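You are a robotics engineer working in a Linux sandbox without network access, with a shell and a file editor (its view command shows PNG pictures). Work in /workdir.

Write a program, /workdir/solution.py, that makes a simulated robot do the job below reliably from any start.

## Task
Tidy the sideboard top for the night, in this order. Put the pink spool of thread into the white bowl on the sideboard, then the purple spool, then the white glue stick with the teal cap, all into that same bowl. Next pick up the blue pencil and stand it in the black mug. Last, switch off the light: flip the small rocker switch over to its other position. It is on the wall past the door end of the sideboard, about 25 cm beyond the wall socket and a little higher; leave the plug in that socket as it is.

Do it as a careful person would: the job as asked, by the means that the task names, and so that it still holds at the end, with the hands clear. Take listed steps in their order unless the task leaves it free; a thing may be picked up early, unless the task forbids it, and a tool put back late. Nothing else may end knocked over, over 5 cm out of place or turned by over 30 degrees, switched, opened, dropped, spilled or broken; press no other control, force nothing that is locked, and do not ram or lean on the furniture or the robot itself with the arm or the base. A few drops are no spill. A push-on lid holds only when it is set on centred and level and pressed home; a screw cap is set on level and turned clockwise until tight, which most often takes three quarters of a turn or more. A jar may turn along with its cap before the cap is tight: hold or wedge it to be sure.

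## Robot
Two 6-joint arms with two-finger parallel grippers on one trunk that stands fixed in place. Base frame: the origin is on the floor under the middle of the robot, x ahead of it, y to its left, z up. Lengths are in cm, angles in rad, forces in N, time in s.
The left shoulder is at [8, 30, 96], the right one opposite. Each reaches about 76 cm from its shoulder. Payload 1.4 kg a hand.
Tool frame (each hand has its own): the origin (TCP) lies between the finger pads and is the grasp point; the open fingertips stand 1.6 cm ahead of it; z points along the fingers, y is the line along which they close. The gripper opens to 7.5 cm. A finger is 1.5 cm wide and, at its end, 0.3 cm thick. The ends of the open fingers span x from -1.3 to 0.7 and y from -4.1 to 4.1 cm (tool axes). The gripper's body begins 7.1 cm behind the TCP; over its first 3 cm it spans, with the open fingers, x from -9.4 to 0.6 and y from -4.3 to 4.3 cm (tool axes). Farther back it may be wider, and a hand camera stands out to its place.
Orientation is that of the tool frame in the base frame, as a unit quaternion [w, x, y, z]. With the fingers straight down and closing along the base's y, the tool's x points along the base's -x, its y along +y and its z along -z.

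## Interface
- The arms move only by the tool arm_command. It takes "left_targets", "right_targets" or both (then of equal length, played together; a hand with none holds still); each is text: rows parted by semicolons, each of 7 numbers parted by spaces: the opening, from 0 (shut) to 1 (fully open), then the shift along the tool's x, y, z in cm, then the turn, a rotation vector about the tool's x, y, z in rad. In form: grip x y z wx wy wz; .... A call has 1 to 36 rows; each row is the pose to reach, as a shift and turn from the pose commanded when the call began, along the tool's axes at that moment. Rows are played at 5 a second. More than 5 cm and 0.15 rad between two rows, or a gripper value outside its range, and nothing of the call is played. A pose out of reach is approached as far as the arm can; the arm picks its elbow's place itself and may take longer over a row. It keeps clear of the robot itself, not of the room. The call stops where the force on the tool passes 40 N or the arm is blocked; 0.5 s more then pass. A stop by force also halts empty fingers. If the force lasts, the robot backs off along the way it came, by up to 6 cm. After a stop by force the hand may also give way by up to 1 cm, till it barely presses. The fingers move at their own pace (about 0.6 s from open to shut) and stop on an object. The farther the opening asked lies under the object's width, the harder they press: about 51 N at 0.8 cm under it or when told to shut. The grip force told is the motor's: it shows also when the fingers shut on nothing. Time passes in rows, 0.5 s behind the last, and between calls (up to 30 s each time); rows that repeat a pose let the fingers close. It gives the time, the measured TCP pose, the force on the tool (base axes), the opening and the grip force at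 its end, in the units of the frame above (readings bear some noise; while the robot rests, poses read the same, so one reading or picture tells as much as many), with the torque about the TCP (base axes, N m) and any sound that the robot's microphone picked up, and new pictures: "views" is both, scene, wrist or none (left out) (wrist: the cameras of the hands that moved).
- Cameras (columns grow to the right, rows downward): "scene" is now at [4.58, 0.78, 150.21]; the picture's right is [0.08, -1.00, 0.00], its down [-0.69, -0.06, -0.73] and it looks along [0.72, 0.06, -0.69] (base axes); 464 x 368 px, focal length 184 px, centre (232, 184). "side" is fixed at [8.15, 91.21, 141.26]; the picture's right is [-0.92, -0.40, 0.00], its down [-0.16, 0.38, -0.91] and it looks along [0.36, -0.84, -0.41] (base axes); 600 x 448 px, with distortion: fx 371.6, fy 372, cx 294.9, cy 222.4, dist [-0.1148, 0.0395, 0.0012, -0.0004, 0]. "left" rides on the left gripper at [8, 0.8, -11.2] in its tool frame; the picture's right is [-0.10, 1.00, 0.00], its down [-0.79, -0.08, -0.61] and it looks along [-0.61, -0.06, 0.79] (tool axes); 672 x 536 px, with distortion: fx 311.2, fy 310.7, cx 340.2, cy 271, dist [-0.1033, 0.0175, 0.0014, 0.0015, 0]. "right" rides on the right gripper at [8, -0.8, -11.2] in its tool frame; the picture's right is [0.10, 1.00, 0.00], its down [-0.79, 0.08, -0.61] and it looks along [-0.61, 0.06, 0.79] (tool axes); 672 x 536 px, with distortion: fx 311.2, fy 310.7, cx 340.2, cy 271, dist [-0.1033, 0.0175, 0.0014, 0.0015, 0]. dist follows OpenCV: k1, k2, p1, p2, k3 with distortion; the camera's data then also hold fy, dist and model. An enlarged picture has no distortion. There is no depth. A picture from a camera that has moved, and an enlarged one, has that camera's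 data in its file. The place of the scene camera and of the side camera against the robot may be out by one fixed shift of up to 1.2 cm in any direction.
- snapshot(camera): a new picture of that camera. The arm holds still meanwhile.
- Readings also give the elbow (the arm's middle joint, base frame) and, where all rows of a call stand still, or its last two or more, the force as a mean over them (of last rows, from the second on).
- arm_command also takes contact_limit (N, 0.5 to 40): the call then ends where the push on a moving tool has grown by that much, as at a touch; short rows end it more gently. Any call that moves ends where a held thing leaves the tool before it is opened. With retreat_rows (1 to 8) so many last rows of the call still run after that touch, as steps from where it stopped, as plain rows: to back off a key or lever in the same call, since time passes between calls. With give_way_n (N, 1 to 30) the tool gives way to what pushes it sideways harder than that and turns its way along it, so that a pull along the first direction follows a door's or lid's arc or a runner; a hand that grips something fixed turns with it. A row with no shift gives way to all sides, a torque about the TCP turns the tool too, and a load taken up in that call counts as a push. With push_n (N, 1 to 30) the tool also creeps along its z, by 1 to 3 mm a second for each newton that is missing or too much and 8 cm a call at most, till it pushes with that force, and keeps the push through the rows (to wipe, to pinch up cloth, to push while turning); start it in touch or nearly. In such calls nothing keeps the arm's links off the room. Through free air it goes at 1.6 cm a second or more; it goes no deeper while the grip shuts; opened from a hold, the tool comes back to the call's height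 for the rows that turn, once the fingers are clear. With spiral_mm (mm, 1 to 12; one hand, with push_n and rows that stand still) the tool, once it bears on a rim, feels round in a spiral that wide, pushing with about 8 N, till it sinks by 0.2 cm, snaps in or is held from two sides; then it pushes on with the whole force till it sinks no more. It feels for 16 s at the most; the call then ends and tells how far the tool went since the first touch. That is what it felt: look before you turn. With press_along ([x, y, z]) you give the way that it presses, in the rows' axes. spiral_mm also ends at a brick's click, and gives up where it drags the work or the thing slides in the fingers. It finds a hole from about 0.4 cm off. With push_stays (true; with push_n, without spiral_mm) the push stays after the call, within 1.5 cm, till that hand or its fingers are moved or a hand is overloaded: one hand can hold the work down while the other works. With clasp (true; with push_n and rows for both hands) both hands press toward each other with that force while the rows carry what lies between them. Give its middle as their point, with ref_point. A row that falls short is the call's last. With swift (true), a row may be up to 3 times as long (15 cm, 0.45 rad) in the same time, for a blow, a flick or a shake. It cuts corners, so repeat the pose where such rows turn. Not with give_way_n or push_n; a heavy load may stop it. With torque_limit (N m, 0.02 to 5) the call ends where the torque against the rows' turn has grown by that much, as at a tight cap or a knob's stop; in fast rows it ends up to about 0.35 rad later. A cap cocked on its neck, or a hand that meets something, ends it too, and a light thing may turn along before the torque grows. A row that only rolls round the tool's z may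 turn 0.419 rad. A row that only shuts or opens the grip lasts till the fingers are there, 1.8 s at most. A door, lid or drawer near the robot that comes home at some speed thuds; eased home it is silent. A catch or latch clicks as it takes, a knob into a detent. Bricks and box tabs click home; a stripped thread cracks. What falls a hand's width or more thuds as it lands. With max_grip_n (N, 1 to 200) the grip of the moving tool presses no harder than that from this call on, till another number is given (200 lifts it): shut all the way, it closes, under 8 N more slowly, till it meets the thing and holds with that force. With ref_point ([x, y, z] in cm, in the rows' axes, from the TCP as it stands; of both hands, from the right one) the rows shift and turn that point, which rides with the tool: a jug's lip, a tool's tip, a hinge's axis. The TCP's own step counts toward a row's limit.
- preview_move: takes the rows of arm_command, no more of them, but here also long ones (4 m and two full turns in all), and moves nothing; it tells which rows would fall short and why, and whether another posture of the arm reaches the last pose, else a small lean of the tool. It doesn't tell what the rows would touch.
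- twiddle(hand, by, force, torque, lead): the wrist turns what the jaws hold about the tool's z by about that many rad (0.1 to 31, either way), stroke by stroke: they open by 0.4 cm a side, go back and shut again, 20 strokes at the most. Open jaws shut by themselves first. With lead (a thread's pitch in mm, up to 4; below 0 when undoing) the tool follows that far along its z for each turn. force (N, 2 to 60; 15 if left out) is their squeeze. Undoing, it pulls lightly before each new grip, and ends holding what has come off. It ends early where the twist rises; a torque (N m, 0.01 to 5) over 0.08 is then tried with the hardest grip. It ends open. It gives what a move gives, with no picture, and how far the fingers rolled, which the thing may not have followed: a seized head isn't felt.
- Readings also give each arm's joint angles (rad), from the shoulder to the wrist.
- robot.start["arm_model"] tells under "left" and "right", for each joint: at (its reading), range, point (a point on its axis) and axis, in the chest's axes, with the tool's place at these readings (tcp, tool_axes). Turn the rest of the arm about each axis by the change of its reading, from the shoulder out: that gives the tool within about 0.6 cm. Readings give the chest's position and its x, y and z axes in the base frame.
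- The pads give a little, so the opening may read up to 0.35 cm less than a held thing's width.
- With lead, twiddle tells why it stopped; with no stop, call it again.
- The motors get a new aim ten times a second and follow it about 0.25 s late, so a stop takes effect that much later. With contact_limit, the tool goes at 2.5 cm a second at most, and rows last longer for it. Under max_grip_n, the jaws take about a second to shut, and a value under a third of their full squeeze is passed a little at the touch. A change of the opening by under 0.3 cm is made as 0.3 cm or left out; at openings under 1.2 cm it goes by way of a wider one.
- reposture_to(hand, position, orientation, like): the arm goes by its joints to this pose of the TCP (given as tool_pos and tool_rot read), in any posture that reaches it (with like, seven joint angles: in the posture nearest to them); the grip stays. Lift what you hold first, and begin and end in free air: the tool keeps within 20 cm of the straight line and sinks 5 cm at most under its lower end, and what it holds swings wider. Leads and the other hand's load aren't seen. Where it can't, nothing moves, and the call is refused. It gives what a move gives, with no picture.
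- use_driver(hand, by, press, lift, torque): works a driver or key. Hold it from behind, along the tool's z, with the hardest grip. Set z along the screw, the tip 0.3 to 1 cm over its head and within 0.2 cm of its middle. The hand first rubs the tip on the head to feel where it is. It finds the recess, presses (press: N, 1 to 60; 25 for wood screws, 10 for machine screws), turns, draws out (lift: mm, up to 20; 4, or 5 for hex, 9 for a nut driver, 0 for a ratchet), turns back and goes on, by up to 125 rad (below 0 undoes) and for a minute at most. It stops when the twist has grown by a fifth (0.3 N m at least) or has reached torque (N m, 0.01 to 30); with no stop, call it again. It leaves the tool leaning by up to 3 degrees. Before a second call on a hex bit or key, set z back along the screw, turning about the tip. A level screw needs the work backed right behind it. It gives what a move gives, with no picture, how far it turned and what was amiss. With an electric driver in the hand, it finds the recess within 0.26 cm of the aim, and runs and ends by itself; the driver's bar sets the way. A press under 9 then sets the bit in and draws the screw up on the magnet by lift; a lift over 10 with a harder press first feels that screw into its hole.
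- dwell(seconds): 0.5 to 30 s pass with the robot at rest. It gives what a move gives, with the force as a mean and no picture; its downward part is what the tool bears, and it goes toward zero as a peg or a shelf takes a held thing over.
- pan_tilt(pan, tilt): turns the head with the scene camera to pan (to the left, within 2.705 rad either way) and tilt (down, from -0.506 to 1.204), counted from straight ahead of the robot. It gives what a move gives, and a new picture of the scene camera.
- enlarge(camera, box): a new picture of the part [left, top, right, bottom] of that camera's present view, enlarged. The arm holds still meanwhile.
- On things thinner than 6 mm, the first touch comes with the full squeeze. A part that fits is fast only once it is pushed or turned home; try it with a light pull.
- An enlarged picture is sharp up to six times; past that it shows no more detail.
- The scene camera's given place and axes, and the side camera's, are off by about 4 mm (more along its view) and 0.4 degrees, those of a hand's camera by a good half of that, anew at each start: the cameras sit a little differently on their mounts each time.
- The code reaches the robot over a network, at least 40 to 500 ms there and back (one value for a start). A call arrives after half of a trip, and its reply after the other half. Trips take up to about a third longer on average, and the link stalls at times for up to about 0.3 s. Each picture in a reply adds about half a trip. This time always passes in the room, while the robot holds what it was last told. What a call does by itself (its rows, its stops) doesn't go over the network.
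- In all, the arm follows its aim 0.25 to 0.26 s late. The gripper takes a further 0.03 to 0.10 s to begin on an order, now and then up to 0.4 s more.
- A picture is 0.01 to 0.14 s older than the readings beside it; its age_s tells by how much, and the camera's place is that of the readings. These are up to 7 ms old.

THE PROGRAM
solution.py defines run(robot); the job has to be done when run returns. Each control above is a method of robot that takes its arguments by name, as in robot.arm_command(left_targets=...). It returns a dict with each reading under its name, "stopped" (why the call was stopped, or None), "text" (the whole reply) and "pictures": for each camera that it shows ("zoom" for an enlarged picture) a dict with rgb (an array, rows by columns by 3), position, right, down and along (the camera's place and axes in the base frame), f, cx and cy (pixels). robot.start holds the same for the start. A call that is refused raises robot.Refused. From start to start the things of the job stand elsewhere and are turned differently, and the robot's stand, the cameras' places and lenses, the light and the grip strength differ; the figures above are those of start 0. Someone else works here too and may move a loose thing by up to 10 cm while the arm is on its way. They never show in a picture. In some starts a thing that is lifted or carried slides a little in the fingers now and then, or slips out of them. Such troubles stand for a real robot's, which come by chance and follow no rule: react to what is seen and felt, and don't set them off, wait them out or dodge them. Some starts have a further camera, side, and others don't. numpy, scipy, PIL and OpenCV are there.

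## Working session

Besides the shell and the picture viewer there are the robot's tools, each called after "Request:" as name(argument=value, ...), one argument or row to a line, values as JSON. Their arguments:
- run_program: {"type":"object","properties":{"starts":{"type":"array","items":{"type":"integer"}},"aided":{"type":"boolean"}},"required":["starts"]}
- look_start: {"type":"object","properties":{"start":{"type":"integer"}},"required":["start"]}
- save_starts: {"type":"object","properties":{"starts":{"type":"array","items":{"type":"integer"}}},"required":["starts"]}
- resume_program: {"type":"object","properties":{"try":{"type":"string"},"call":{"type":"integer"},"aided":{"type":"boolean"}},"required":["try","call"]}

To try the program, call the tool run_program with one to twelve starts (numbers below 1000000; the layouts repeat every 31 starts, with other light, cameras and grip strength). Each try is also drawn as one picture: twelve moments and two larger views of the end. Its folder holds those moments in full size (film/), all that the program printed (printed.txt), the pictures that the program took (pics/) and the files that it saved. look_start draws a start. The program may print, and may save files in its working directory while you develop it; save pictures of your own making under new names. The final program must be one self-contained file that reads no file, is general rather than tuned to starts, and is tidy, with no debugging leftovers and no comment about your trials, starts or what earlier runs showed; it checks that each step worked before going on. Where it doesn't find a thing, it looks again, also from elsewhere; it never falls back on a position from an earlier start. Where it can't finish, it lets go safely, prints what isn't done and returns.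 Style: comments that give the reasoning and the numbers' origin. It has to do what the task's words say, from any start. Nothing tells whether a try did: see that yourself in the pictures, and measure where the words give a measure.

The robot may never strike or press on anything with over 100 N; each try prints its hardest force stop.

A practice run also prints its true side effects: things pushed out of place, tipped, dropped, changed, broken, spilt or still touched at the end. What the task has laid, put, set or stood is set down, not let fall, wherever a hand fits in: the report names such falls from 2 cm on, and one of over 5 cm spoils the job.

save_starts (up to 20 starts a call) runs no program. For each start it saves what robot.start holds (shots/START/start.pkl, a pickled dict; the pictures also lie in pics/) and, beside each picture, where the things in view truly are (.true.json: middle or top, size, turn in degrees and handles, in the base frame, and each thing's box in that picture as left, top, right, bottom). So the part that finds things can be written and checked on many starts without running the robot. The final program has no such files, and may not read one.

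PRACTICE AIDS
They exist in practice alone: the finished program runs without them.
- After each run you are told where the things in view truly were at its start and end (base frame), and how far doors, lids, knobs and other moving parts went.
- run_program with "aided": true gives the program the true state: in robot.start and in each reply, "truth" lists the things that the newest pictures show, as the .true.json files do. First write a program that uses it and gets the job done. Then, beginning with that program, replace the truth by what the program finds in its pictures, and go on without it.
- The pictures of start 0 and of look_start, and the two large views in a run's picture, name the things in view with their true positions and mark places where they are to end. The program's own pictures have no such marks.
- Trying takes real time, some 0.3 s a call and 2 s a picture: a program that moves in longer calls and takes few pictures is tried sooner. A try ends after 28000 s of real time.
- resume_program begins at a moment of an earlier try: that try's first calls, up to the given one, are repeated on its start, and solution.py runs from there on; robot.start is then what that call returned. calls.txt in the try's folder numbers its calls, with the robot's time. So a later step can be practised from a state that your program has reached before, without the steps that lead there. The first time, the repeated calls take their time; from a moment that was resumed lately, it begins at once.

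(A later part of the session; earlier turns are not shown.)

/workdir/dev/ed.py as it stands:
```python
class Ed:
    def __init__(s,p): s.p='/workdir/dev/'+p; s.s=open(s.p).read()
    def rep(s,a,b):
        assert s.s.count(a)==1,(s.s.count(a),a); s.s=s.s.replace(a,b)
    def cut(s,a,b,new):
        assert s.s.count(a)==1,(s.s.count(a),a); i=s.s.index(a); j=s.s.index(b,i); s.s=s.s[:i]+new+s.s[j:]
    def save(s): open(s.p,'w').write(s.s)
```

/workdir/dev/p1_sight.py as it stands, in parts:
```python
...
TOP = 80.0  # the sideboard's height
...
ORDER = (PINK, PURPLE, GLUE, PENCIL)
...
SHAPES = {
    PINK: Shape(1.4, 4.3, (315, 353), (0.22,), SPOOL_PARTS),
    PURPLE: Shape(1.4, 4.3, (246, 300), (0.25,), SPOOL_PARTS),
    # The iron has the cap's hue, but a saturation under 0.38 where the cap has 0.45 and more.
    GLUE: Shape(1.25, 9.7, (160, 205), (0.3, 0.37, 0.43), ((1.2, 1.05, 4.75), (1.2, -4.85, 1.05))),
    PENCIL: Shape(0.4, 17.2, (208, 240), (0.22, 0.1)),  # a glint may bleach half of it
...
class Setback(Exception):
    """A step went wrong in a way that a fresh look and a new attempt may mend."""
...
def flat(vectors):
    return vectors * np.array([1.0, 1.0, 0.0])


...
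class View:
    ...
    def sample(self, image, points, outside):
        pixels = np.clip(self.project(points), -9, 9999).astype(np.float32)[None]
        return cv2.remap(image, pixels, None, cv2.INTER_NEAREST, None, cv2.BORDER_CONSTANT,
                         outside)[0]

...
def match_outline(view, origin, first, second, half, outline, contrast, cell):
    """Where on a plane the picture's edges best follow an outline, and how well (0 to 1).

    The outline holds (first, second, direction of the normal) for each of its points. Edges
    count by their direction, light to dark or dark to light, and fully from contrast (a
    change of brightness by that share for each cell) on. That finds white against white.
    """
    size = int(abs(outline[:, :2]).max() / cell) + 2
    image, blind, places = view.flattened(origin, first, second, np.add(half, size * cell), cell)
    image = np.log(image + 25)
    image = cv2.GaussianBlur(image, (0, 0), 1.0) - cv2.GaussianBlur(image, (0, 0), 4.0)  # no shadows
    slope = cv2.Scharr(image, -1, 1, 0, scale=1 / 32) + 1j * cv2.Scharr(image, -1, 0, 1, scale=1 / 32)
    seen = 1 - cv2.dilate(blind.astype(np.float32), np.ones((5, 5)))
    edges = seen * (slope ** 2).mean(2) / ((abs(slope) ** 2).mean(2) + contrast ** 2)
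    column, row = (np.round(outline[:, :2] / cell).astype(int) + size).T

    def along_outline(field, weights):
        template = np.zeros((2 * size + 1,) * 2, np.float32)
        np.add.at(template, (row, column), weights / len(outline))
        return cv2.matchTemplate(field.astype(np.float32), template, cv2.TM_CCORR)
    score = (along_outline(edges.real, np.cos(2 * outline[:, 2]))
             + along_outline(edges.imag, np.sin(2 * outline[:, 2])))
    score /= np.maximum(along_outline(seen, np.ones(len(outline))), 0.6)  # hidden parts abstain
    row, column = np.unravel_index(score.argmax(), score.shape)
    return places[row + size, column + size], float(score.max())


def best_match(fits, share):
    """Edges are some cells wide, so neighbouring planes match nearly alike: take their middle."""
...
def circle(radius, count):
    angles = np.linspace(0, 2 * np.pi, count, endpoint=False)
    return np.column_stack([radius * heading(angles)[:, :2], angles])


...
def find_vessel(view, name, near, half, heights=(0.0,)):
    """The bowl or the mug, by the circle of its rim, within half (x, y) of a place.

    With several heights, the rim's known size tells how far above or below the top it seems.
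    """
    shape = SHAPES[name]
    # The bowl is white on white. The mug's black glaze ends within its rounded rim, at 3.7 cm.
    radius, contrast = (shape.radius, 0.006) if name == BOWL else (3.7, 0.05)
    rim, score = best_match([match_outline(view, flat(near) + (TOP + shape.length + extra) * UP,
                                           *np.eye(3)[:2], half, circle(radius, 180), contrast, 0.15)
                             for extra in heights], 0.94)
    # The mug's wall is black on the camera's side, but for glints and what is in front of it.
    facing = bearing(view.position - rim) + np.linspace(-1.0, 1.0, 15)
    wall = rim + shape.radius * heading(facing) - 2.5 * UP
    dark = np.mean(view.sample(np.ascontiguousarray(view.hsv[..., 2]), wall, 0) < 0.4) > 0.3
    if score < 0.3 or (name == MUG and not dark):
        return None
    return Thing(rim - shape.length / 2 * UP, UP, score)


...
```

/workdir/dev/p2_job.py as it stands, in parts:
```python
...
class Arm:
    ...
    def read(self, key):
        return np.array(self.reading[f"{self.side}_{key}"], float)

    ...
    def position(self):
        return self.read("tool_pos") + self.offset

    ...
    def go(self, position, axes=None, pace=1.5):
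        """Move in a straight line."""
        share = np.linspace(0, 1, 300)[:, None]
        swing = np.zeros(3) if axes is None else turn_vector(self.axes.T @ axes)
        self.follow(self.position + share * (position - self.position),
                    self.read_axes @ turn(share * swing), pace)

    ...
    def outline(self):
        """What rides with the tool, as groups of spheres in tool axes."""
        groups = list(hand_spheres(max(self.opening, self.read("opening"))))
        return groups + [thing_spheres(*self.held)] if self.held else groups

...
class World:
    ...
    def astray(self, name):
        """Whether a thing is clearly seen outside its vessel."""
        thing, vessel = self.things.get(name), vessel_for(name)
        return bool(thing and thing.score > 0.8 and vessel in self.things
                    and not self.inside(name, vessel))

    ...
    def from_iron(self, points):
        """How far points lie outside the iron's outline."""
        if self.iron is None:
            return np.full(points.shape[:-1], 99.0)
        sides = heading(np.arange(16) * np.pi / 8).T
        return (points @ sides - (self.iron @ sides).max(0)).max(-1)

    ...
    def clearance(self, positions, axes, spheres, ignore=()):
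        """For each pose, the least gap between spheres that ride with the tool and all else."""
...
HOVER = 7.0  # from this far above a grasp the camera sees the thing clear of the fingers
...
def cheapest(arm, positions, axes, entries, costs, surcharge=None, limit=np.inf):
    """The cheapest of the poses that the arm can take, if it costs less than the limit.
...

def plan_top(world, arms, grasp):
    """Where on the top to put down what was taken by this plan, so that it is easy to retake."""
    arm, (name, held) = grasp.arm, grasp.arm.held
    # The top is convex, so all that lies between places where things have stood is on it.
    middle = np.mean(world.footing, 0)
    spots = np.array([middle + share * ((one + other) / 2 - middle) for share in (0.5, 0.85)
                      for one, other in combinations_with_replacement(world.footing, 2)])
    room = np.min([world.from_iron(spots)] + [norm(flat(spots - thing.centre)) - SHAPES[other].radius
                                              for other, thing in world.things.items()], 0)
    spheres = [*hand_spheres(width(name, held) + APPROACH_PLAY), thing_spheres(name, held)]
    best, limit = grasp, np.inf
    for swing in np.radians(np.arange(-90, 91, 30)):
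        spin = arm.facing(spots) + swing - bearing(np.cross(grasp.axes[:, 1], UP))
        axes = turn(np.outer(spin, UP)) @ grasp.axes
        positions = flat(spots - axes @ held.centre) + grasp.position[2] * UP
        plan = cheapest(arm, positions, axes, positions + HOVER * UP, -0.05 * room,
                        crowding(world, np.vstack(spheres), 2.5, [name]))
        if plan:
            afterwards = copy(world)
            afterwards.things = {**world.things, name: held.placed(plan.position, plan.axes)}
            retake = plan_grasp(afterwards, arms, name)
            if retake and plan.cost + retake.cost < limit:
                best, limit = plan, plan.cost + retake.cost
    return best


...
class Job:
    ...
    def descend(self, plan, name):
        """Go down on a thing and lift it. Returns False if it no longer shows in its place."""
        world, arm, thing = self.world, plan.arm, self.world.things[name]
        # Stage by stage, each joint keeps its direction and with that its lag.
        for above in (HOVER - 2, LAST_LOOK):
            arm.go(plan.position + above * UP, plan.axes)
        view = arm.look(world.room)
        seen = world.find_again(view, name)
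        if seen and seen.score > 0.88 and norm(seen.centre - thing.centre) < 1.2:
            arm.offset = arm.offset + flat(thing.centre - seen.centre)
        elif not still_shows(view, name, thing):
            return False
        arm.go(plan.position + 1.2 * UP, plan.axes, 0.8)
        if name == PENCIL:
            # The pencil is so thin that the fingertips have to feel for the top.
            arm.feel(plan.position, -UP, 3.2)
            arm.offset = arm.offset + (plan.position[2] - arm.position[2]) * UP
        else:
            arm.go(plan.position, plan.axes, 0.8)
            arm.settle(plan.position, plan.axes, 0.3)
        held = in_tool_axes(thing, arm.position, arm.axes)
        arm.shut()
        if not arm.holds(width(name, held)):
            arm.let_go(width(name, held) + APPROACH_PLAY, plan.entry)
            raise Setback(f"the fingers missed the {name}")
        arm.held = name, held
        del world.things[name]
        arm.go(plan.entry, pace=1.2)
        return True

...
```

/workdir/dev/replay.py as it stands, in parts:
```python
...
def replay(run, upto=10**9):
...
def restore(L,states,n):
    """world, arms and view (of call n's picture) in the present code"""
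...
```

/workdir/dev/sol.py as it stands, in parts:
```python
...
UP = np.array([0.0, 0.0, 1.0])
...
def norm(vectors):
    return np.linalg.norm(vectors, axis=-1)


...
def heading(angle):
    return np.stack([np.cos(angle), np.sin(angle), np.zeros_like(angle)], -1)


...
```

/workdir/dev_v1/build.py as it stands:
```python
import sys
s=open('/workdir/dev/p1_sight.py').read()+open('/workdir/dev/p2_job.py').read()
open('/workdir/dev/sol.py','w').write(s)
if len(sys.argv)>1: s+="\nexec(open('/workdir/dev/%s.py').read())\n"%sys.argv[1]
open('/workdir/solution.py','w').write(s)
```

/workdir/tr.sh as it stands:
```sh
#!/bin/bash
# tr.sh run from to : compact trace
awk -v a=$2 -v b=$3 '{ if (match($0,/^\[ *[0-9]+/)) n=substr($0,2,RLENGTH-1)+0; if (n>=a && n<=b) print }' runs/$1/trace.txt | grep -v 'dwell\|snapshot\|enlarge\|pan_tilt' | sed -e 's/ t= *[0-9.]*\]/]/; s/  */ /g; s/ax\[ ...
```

View /workdir/runs/013_start5/film.png

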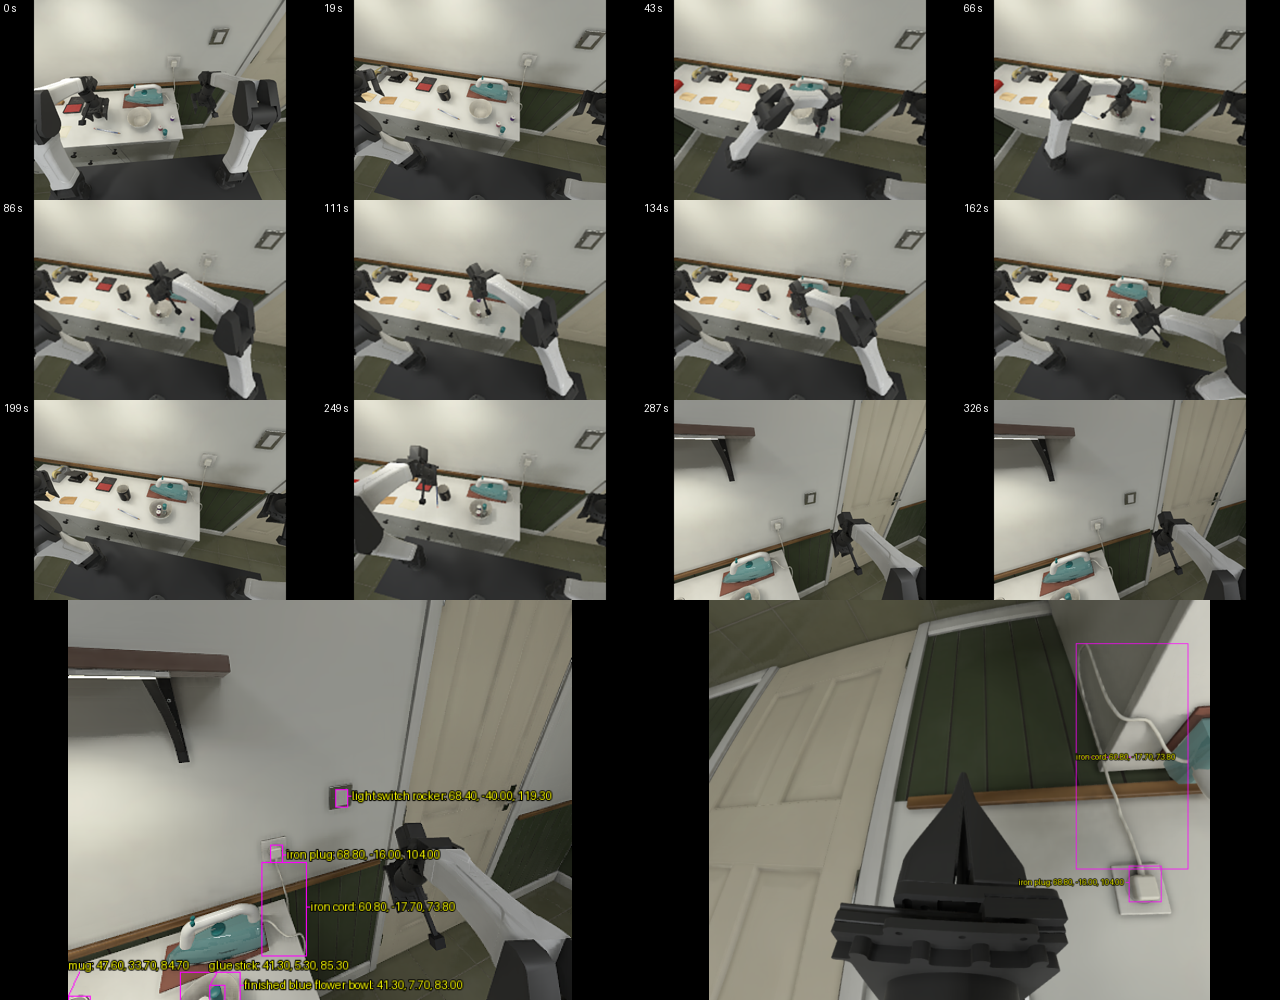

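```bash
cd /workdir && ./tr.sh 013_start6 116 150 | cut -c1-170; echo; ./tr.sh 013_start29 124 156 | cut -c1-170
```

```text
[116] survey missing=[]
 bowl: [51.15 13.65 83.05] s0.84 err[-1.25 -0.05 0.05]
 mug: [62.55 32.4 84.75] s0.77 err[-1.36 0.02 0.05]
 pink spool: [49.48 14.03 82.65] s0.75 err[-0.82 0.23 0.05]
 purple spool: [52.33 16.48 82.65] s0.75 err[-0.87 0.98 0.05]
 glue stick: [52.71 11.6 85.35] s0.97 err[-1.09 0.2 0.05]
 pencil: [41.97 29.4 80.4 ] ax[ 0.61 -0.8 -0. ] s1.00 err[-0.93 -0. 0. ] 
[116] put_away glue stick -> True (1.6s)
[116] ======== pencil
[116] plan_grasp left [38.94 33.37 81.76] yt(127, -20) $0.88 
[116] travel left [38.94 33.37 88.76] yt(127, -20)
[117] l rows=18 pos=[38.51 33.41 89.33] F=[-1. 1. 2.] open=3.38 
[119] look twist=[ 0.79 1.07 -5.07] bias=[-0.7 -0.3 -0.3 -0.3 -1. 4.6] yt(127, -20) 
[119] register pencil moved=False offset=[-1.1 1.07 0.41] 
[119] notice False 
[119] inspect moved=False pencil: [41.97 29.4 80.4 ] ax[ 0.59 -0.81 -0. ] s1.00 err[-0.93 -0. 0. ] 
[119] descend left [39.02 33.43 81.76] yt(126, -20) $0.88
[120] MOVED pencil [42.9, 29.4, 80.4] [48.6, 27.0, 80.4] z [80.0, 80.8] [80.0, 80.8] tilt 0
[120] l rows=4 pos=[38.73 33.16 86.54] F=[-1. 0. 1.] open=3.38 
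[121] MOVED pencil [48.6, 27.0, 80.4] [51.2, 25.9, 80.4] z [80.0, 80.8] [80.0, 80.8] tilt 0
[121] l rows=4 pos=[39.51 33.38 84.39] F=[0. 0. 3.] open=3.38 
[123] look twist=[ 0.87 1.07 -5.01] bias=[-0.7 -0.3 -0.3 -0.3 -0.9 4.6] yt(126, -20) 
[123] still_shows False 
[123] descend -> False held=None 
[124] l rows=5 pos=[38.5 33.33 87.81] F=[-0. -0. -2.] open=3.38 
[126] look twist=[ 0.81 1.15 -5. ] bias=[-0.7 -0.3 -0.3 -0.3 -1. 4.6] yt(126, -20) 
[126] register pencil moved=True offset=[-1.1 1.07 0.41] 
[126] notice False 
[126] inspect moved=True pencil: [50.36 26.04 80.4 ] ax[ 0.63 -0.78 0. ] s0.67 err[-0.84 0.14 0. ] 
[126] plan_grasp left [47.21 29.93 81.76] yt(119, -20) $0.72 
[126] travel left [47.21 29.93 88.76] yt(119, -20)
[127] l rows=5 pos=[47.34 30.23 89.63] F=[-6. -1. -1.] open=3.38 
[129] look twist=[ 0.86 1.08 -5.15] bias=[-0.8 -0.3 -0.3 -0.3 -0.9 4.7] yt(119, -21) 
[129] register pencil moved=False offset=[-1.05 1.28 0.41] 
[129] notice False 
[129] inspect moved=False pencil: [50.36 26.04 80.4 ] ax[ 0.63 -0.78 0. ] s1.00 err[-0.84 0.14 0. ] 
[129] descend left [47.22 29.93 81.76] yt(119, -20) $0.72
[130] l rows=4 pos=[47.45 29.7 87.32] F=[-0. 1. 2.] open=3.38 
[131] l rows=5 pos=[47.23 29.87 84.06] F=[ 0. -1. 2.] open=3.38 
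[133] look twist=[ 0.79 1.03 -4.9 ] bias=[-0.7 -0.3 -0.3 -0.3 -0.9 4.6] yt(119, -20) 
[134] l rows=4 pos=[47.23 29.89 83.05] F=[-0. -1. 3.] open=3.38 
[134] feel line=[47.22 29.93 81.76]
[135] l rows=4 pos=[47.26 29.96 82.37] F=[ 0. -1. 1.] open=3.38 
[136] l rows=4 pos=[47.21 29.93 81.84] F=[1. 0. 2.] open=3.38 
[137] l rows=4 pos=[47.2 29.89 81.79] F=[-3. 0. 6.] open=3.36 
[138] l rows=4 pos=[47.2 29.81 81.76] F=[-4. 0. 7.] open=3.34 
[139] l rows=4 pos=[47.18 29.8 81.84] F=[-3. 0. 2.] open=3.36 
[139] feel ended -0.08 past 
[140] MOVED pencil [51.2, 25.9, 80.4] [50.8, 25.5, 80.4] z [80.0, 80.8] [80.0, 80.8] tilt 1
[140] l rows=4 pos=[47.31 29.8 81.8 ] F=[-1. 0. 1.] open=0.6 
[141] MOVED pink spool [50.3, 13.8, 82.6] [49.4, 12.6, 82.6] z [80.5, 84.8] [80.5, 84.8] tilt 0
[141] MOVED purple spool [53.2, 15.5, 82.6] [52.1, 14.7, 82.6] z [80.5, 84.8] [80.5, 84.8] tilt 0
[141] MOVED glue stick [53.8, 11.4, 85.3] [53.1, 10.7, 85.3] z [80.5, 90.2] [80.5, 90.2] tilt 0
[141] MOVED bowl [52.4, 13.7, 83.0] [51.5, 12.8, 83.0] z [80.0, 86.1] [80.0, 86.1] tilt 0
[141] l rows=8 pos=[46.89 30.24 87.12] F=[ 1. -1. -2.] open=0.57 IH[-0.9 -0.6 -0.1] z[83.5, 86.6] 
[141] descend -> True held=(array([ 4.01, -0. , 3. ]), array([ 0.93, -0. , 0.36])) 
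[141] place
[141] travel left [ 56.38 32.14 100.06] yt(2, 40)
[142] l rows=18 pos=[51.31 30.13 98.29] F=[-5. 0. -4.] open=0.55 IH[-0.8 -0.1 -0.1] z[89.8, 100.0] 
[143] l rows=17 pos=[ 56.24 31.99 101.71] F=[-1. -0. 0.] open=0.55 IH[-0.5 0. 0. ] z[88.6, 104.9] 
[145] look twist=[ 0.58 -0.62 -5.31] bias=[-0.5 -0.2 -0.2 -0.2 -0.9 4.9] yt(2, 41) 
[145] measure mug: [62.69 33.23 84.63] s0.70 err[-1.21 0.85 -0.07] 
[145] register mug moved=False offset=[-1.17 0.22 0.45] 
[145] travel left [ 61.05 35.59 105.02] yt(2, 69)
[146] l rows=9 pos=[ 61.25 35.45 104.18] F=[ 4. -0. 3.] open=0.55 IH[-0.7 -0.1 -0.1] z[91.2, 108.1] 
[148] look twist=[ 0.7 -0.49 -5.11] bias=[-0.3 -0.2 -0.2 -0.2 -1. 5.1] yt(2, 68) 
[148] measure mug: None 
[150] vessel_moved False 
[150] notice False 
[150] leave left [61.07 35.24 93.52] yt(2, 69) $0.00 

[124] survey missing=[]
 bowl: [53.25 21. 83.05] s0.87 err[0.65 0.6 0.05]
 mug: [58.5 39.6 84.75] s0.64 err[0.79 0.97 0.05]
 pink spool: [50.98 22.07 82.65] s0.75 err[0.48 0.67 0.05]
 purple spool: [55.31 21.95 82.65] s0.75 err[0.71 0.65 0.05]
 glue stick: [53.13 18.49 85.35] s0.96 err[0.53 0.69 0.05]
 pencil: [40.83 36.03 80.4 ] ax[-0.24 0.97 -0. ] s1.00 err[0.43 1.33 0. ] 
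[124] put_away glue stick -> True (2.1s)
[124] ======== pencil
[124] plan_grasp left [39.64 40.89 81.76] yt(104, -20) $0.65 
[124] travel left [39.64 40.89 88.76] yt(104, -20)
[125] l rows=15 pos=[39.34 40.8 89.27] F=[0. 1. 1.] open=3.35 
[127] look twist=[1.99 0.92 0.67] bias=[-0.8 -0.5 -0.5 -0.5 -1.4 -1. ] yt(104, -20) 
[127] register pencil moved=False offset=[0.52 1.55 0.42] 
[127] notice False 
[127] inspect moved=False pencil: [40.83 36.03 80.4 ] ax[-0.25 0.97 0. ] s1.00 err[0.43 1.33 0. ] 
[127] descend left [39.6 40.88 81.76] yt(104, -20) $0.65
[128] l rows=4 pos=[39.53 40.87 86.71] F=[2. 2. 2.] open=3.35 
[129] l rows=4 pos=[39.81 40.82 84.44] F=[1. 0. 2.] open=3.35 
[131] look twist=[2.07 0.89 0.78] bias=[-0.8 -0.5 -0.5 -0.5 -1.4 -1. ] yt(104, -20) 
[132] l rows=4 pos=[39.63 40.79 82.85] F=[-1. -2. 1.] open=3.35 
[132] feel line=[39.6 40.88 81.76]
[133] l rows=4 pos=[39.64 40.83 82.12] F=[-2. -2. 2.] open=3.35 
[134] l rows=4 pos=[39.65 40.85 81.9 ] F=[-1. -1. 4.] open=3.35 
[135] l rows=4 pos=[39.7 40.77 81.85] F=[-3. -0. 6.] open=3.31 
[136] l rows=4 pos=[39.65 40.72 81.92] F=[-3. -1. 2.] open=3.35 
[136] feel ended -0.16 past 
[137] l rows=4 pos=[39.58 40.71 81.78] F=[-2. -1. 2.] open=0.62 
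[138] l rows=8 pos=[39.37 40.67 87.78] F=[ 0. 1. -3.] open=0.0 IH[-2.8 -0.5 5.1] z[79.8, 80.9] STOP row 8 : the held thing left the tool 
[138] SETBACK descend the pencil slipped out of the fingers
[139] l rows=5 pos=[39.15 40.63 91.5 ] F=[ 2. 1. -2.] open=0.0 
[140] l rows=15 pos=[ 25.67 56.1 105.13] F=[ 1. -0. -2.] open=0.0 
[143] survey missing=[]
 bowl: [53.25 21. 83.05] s0.87 err[0.65 0.6 0.05]
 mug: [58.5 39.6 84.75] s0.65 err[0.79 0.97 0.05]
 pink spool: [51.08 22.04 82.65] s0.75 err[0.58 0.64 0.05]
 purple spool: [55.34 21.94 82.65] s0.75 err[0.74 0.64 0.05]
 glue stick: [53.11 18.51 85.35] s0.98 err[0.51 0.71 0.05]
 pencil: [40.7 36.31 80.4 ] ax[ 0.26 -0.96 0. ] s0.93 err[0.5 1.01 0. ] 
[143] plan_grasp left [39.38 41.14 81.71] yt(105, 10) $1.21 
[143] travel left [39.38 41.14 88.71] yt(105, 10)
[144] l rows=13 pos=[39.53 41.92 89.38] F=[2. 1. 2.] open=3.2 
[146] look twist=[ 1.49 1.66 -0.1 ] bias=[-0.7 -0.5 -0.5 -0.5 -1.7 -0.9] yt(105, 11) 
[146] register pencil moved=False offset=[0.55 0.77 0.26] 
[146] notice False 
[146] inspect moved=False pencil: [40.7 36.31 80.4 ] ax[-0.26 0.96 -0. ] s0.85 err[0.5 1.01 0. ] 
[146] descend left [39.38 41.14 81.71] yt(105, 10) $1.21
[147] l rows=4 pos=[39.43 41.18 86.69] F=[-1. -1. 1.] open=3.2 
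[148] l rows=4 pos=[39.45 41.14 84.45] F=[1. 1. 2.] open=3.2 
[150] look twist=[ 1.5 1.7 -0.03] bias=[-0.7 -0.5 -0.5 -0.5 -1.8 -0.9] yt(105, 10) 
[151] l rows=4 pos=[39.47 41.06 82.84] F=[ 1. -1. 3.] open=3.2 
[151] feel line=[39.38 41.14 81.71]
[152] l rows=4 pos=[39.44 41.14 82.14] F=[ 1. -0. 2.] open=3.2 
[153] l rows=4 pos=[39.37 41.13 81.76] F=[-1. -1. 3.] open=3.2 
[154] l rows=4 pos=[39.37 41.18 81.72] F=[-0. -1. 9.] open=3.2 
[155] l rows=4 pos=[39.36 41.17 81.76] F=[ 1. -1. 3.] open=3.2 
[155] feel ended -0.05 past 
[156] l rows=4 pos=[39.25 41.12 81.81] F=[ 1. -1. 4.] open=0.55 
```

```bash
cd /workdir/dev && cat > /tmp/e.py <<'EOF'
import sys; sys.path.insert(0,'/workdir/dev')
from ed import Ed
e=Ed('p2_job.py')
e.rep('''def plan_top(world, arms, grasp):''','''def plan_lift(world, arm):
    """Where to lift a thing to: straight up, unless a part of it lies under the bowl's rim."""
    ring = heading(np.arange(12) * np.pi / 6)
    shifts = np.vstack([np.zeros(3), 1.5 * ring, 3.5 * ring])  # the bowl's wall flares by 2.9 cm
    start, axes = arm.position, np.tile(arm.axes, (len(shifts), 1, 1))
    ends = start + HOVER * UP + shifts
    gaps = [world.clearance(start + share * (ends - start), axes, np.vstack(arm.outline()))
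            for share in (0.2, 0.4, 0.6, 0.8, 1)]
    costs = ((1 - np.array(gaps)).clip(0) ** 2).sum(0) + 0.1 * norm(shifts)
    plan = cheapest(arm, ends, axes, ends, costs)
    return plan.position if plan else ends[0]


def plan_top(world, arms, grasp):''')
e.rep('''        arm.go(plan.entry, pace=1.2)
        return True''','''        arm.go(plan_lift(world, arm), pace=1.2)
        return True''')
e.save()
EOF
python3 /tmp/e.py; cd ..; echo "_wrap(globals(), 'plan_lift', after=lambda r, w, a: f'plan_lift {r - a.position}')" >> dev/shim_hooks.py; python3 dev/build.py shim; cd dev; cat > t19.py <<'EOF'
import sys; from replay import *
import sol
np.set_printoptions(precision=1,suppress=True)
for run in sys.argv[1:]:
    L,st=replay(run)
    prev=None
    for n in sorted(st):
        if not st[n]['things']: continue
        w,arms,_=restore([L[0]]+[(l[0],l[1],{}) for l in L[1:]],st,n)
        for k,a in arms.items():
            if a.held and prev!=a.held[0] and a.position[2]<88: 
                print(run,n,a.held[0],sol.plan_lift(w,a)-a.position); prev=a.held[0]
EOF
time python3 t19.py 013_start6 013_start5
```

```text
013_start6 28 pink spool [0. 0. 7.]
013_start6 62 purple spool [0. 0. 7.]
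013_start6 97 glue stick [0. 0. 7.]
013_start6 140 pencil [1.8 3.  7. ]
013_start5 28 pink spool [0. 0. 7.]
013_start5 62 purple spool [0. 0. 7.]
013_start5 95 glue stick [0. 0. 7.]
013_start5 130 pencil [0. 0. 7.]
real	0m20.149s
user	0m19.964s
sys	0m0.850s
```

```bash
cd /workdir && awk 'length>100{print FILENAME":"FNR": "$0}' dev/p1_sight.py dev/p2_job.py; python3 -m pyflakes dev/sol.py 2>&1 | head; python3 - <<'EOF'
import ast,re
src=open('/workdir/dev/sol.py').read()
t=ast.parse(src)
names=[n.name for n in ast.walk(t) if isinstance(n,(ast.FunctionDef,ast.ClassDef))]
for n in t.body:
    if isinstance(n,ast.Assign):
        names+=[x.id for x in ast.walk(n) if isinstance(x,ast.Name) and isinstance(x.ctx,ast.Store)]
print([n for n in set(names) if len(re.findall(r'\b'+n+r'\b',src))<2])
EOF
```

```text
dev/p1_sight.py:476:     if view.sample(warmth, middle - beyond, 0).sum() > view.sample(warmth, middle + beyond, 0).sum():
dev/p1_sight.py:492:     image = cv2.GaussianBlur(image, (0, 0), 1.0) - cv2.GaussianBlur(image, (0, 0), 4.0)  # no shadows
dev/p1_sight.py:493:     slope = cv2.Scharr(image, -1, 1, 0, scale=1 / 32) + 1j * cv2.Scharr(image, -1, 0, 1, scale=1 / 32)
dev/p1_sight.py:549:                                            *np.eye(3)[:2], half, circle(radius, 180), contrast, 0.15)
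dev/p2_job.py:64:         """For rows of joint angles: the TCP, the tool's axes as read, the joints' pivots and axes."""
dev/p2_job.py:126:                 raise Setback(f"the {self.side} arm stopped: {self.reading['stopped'] or 'too far'}")
dev/p2_job.py:459:     tilts = np.arctan2(held.axis[0], -held.axis[2]) % np.radians(10) + np.radians(range(-10, 60, 10))
dev/p2_job.py:619:     room = np.min([world.from_iron(spots)] + [norm(flat(spots - thing.centre)) - SHAPES[other].radius
dev/p2_job.py:954:         positions = spot - axes @ np.array([0.0, 0.0, 1.6]) - np.outer(0.7 * abs(np.cos(tilt)), inward)
dev/p2_job.py:1010:             left = [name for name in ORDER if name not in left and job.world.astray(name)] + left[1:]
python3.13: No module named pyflakes
[]
```

```bash
cd /workdir/dev && cat > /tmp/e.py <<'EOF'
import sys; sys.path.insert(0,'/workdir/dev')
from ed import Ed
e=Ed('p1_sight.py')
e.rep('''    if view.sample(warmth, middle - beyond, 0).sum() > view.sample(warmth, middle + beyond, 0).sum():
        axis = -axis
''','''    behind, ahead = (view.sample(warmth, middle + way * beyond, 0).sum() for way in (-1, 1))
    axis = -axis if behind > ahead else axis
''')
e.rep('''    image = np.log(image + 25)
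    image = cv2.GaussianBlur(image, (0, 0), 1.0) - cv2.GaussianBlur(image, (0, 0), 4.0)  # no shadows
    slope = cv2.Scharr(image, -1, 1, 0, scale=1 / 32) + 1j * cv2.Scharr(image, -1, 0, 1, scale=1 / 32)
''','''    image = np.log(image + 25)
    # Less a broad blur, the soft edges of shadows are gone.
    image = cv2.GaussianBlur(image, (0, 0), 1.0) - cv2.GaussianBlur(image, (0, 0), 4.0)
    slope = (cv2.Scharr(image, -1, 1, 0) + 1j * cv2.Scharr(image, -1, 0, 1)) / 32  # its weights' sum
''')
e.rep('''    slope = (cv2.Scharr(image, -1, 1, 0) + 1j * cv2.Scharr(image, -1, 0, 1)) / 32  # its weights' sum
''','''    slope = (cv2.Scharr(image, -1, 1, 0) + 1j * cv2.Scharr(image, -1, 0, 1)) / 32  # for each cell
''')
e.rep('''    rim, score = best_match([match_outline(view, flat(near) + (TOP + shape.length + extra) * UP,
                                           *np.eye(3)[:2], half, circle(radius, 180), contrast, 0.15)
                             for extra in heights], 0.94)
''','''    fits = [match_outline(view, flat(near) + (TOP + shape.length + extra) * UP, *np.eye(3)[:2],
                          half, circle(radius, 180), contrast, 0.15) for extra in heights]
    rim, score = best_match(fits, 0.94)
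''')
e.save()
e=Ed('p2_job.py')
e.rep('''"""For rows of joint angles: the TCP, the tool's axes as read, the joints' pivots and axes."""''','''"""For rows of joint angles: the TCP, the tool's axes as read, the pivots and their axes."""''')
e.rep('''                raise Setback(f"the {self.side} arm stopped: {self.reading['stopped'] or 'too far'}")
''','''                reason = self.reading["stopped"] or "out of reach"
                raise Setback(f"the {self.side} arm stopped: {reason}")
''')
e.rep('''    tilts = np.arctan2(held.axis[0], -held.axis[2]) % np.radians(10) + np.radians(range(-10, 60, 10))
''','''    upright = np.degrees(np.arctan2(held.axis[0], -held.axis[2]))
    tilts = np.radians(upright % 10 + np.arange(-10, 60, 10))
''')
e.rep('''    room = np.min([world.from_iron(spots)] + [norm(flat(spots - thing.centre)) - SHAPES[other].radius
                                              for other, thing in world.things.items()], 0)
''','''    gaps = [norm(flat(spots - thing.centre)) - SHAPES[other].radius
            for other, thing in world.things.items()]
    room = np.min([world.from_iron(spots), *gaps], 0)
''')
e.rep('''        positions = spot - axes @ np.array([0.0, 0.0, 1.6]) - np.outer(0.7 * abs(np.cos(tilt)), inward)
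''','''        # A corner of the fingers' ends touches first: 1.6 cm ahead of the TCP, 0.7 cm aside.
        positions = spot - 1.6 * axes[..., 2] - np.outer(0.7 * abs(np.cos(tilt)), inward)
''')
e.rep('''            left = [name for name in ORDER if name not in left and job.world.astray(name)] + left[1:]
''','''            again = [name for name in ORDER if name not in left and job.world.astray(name)]
            left = again + left[1:]
''')
e.save()
EOF
python3 /tmp/e.py; cd ..; python3 dev/build.py shim;  awk 'length>100{print FILENAME":"FNR": "$0}' dev/p1_sight.py dev/p2_job.py; python3 -c "import ast;ast.parse(open('solution.py').read())"
```

```text
(no output)
```

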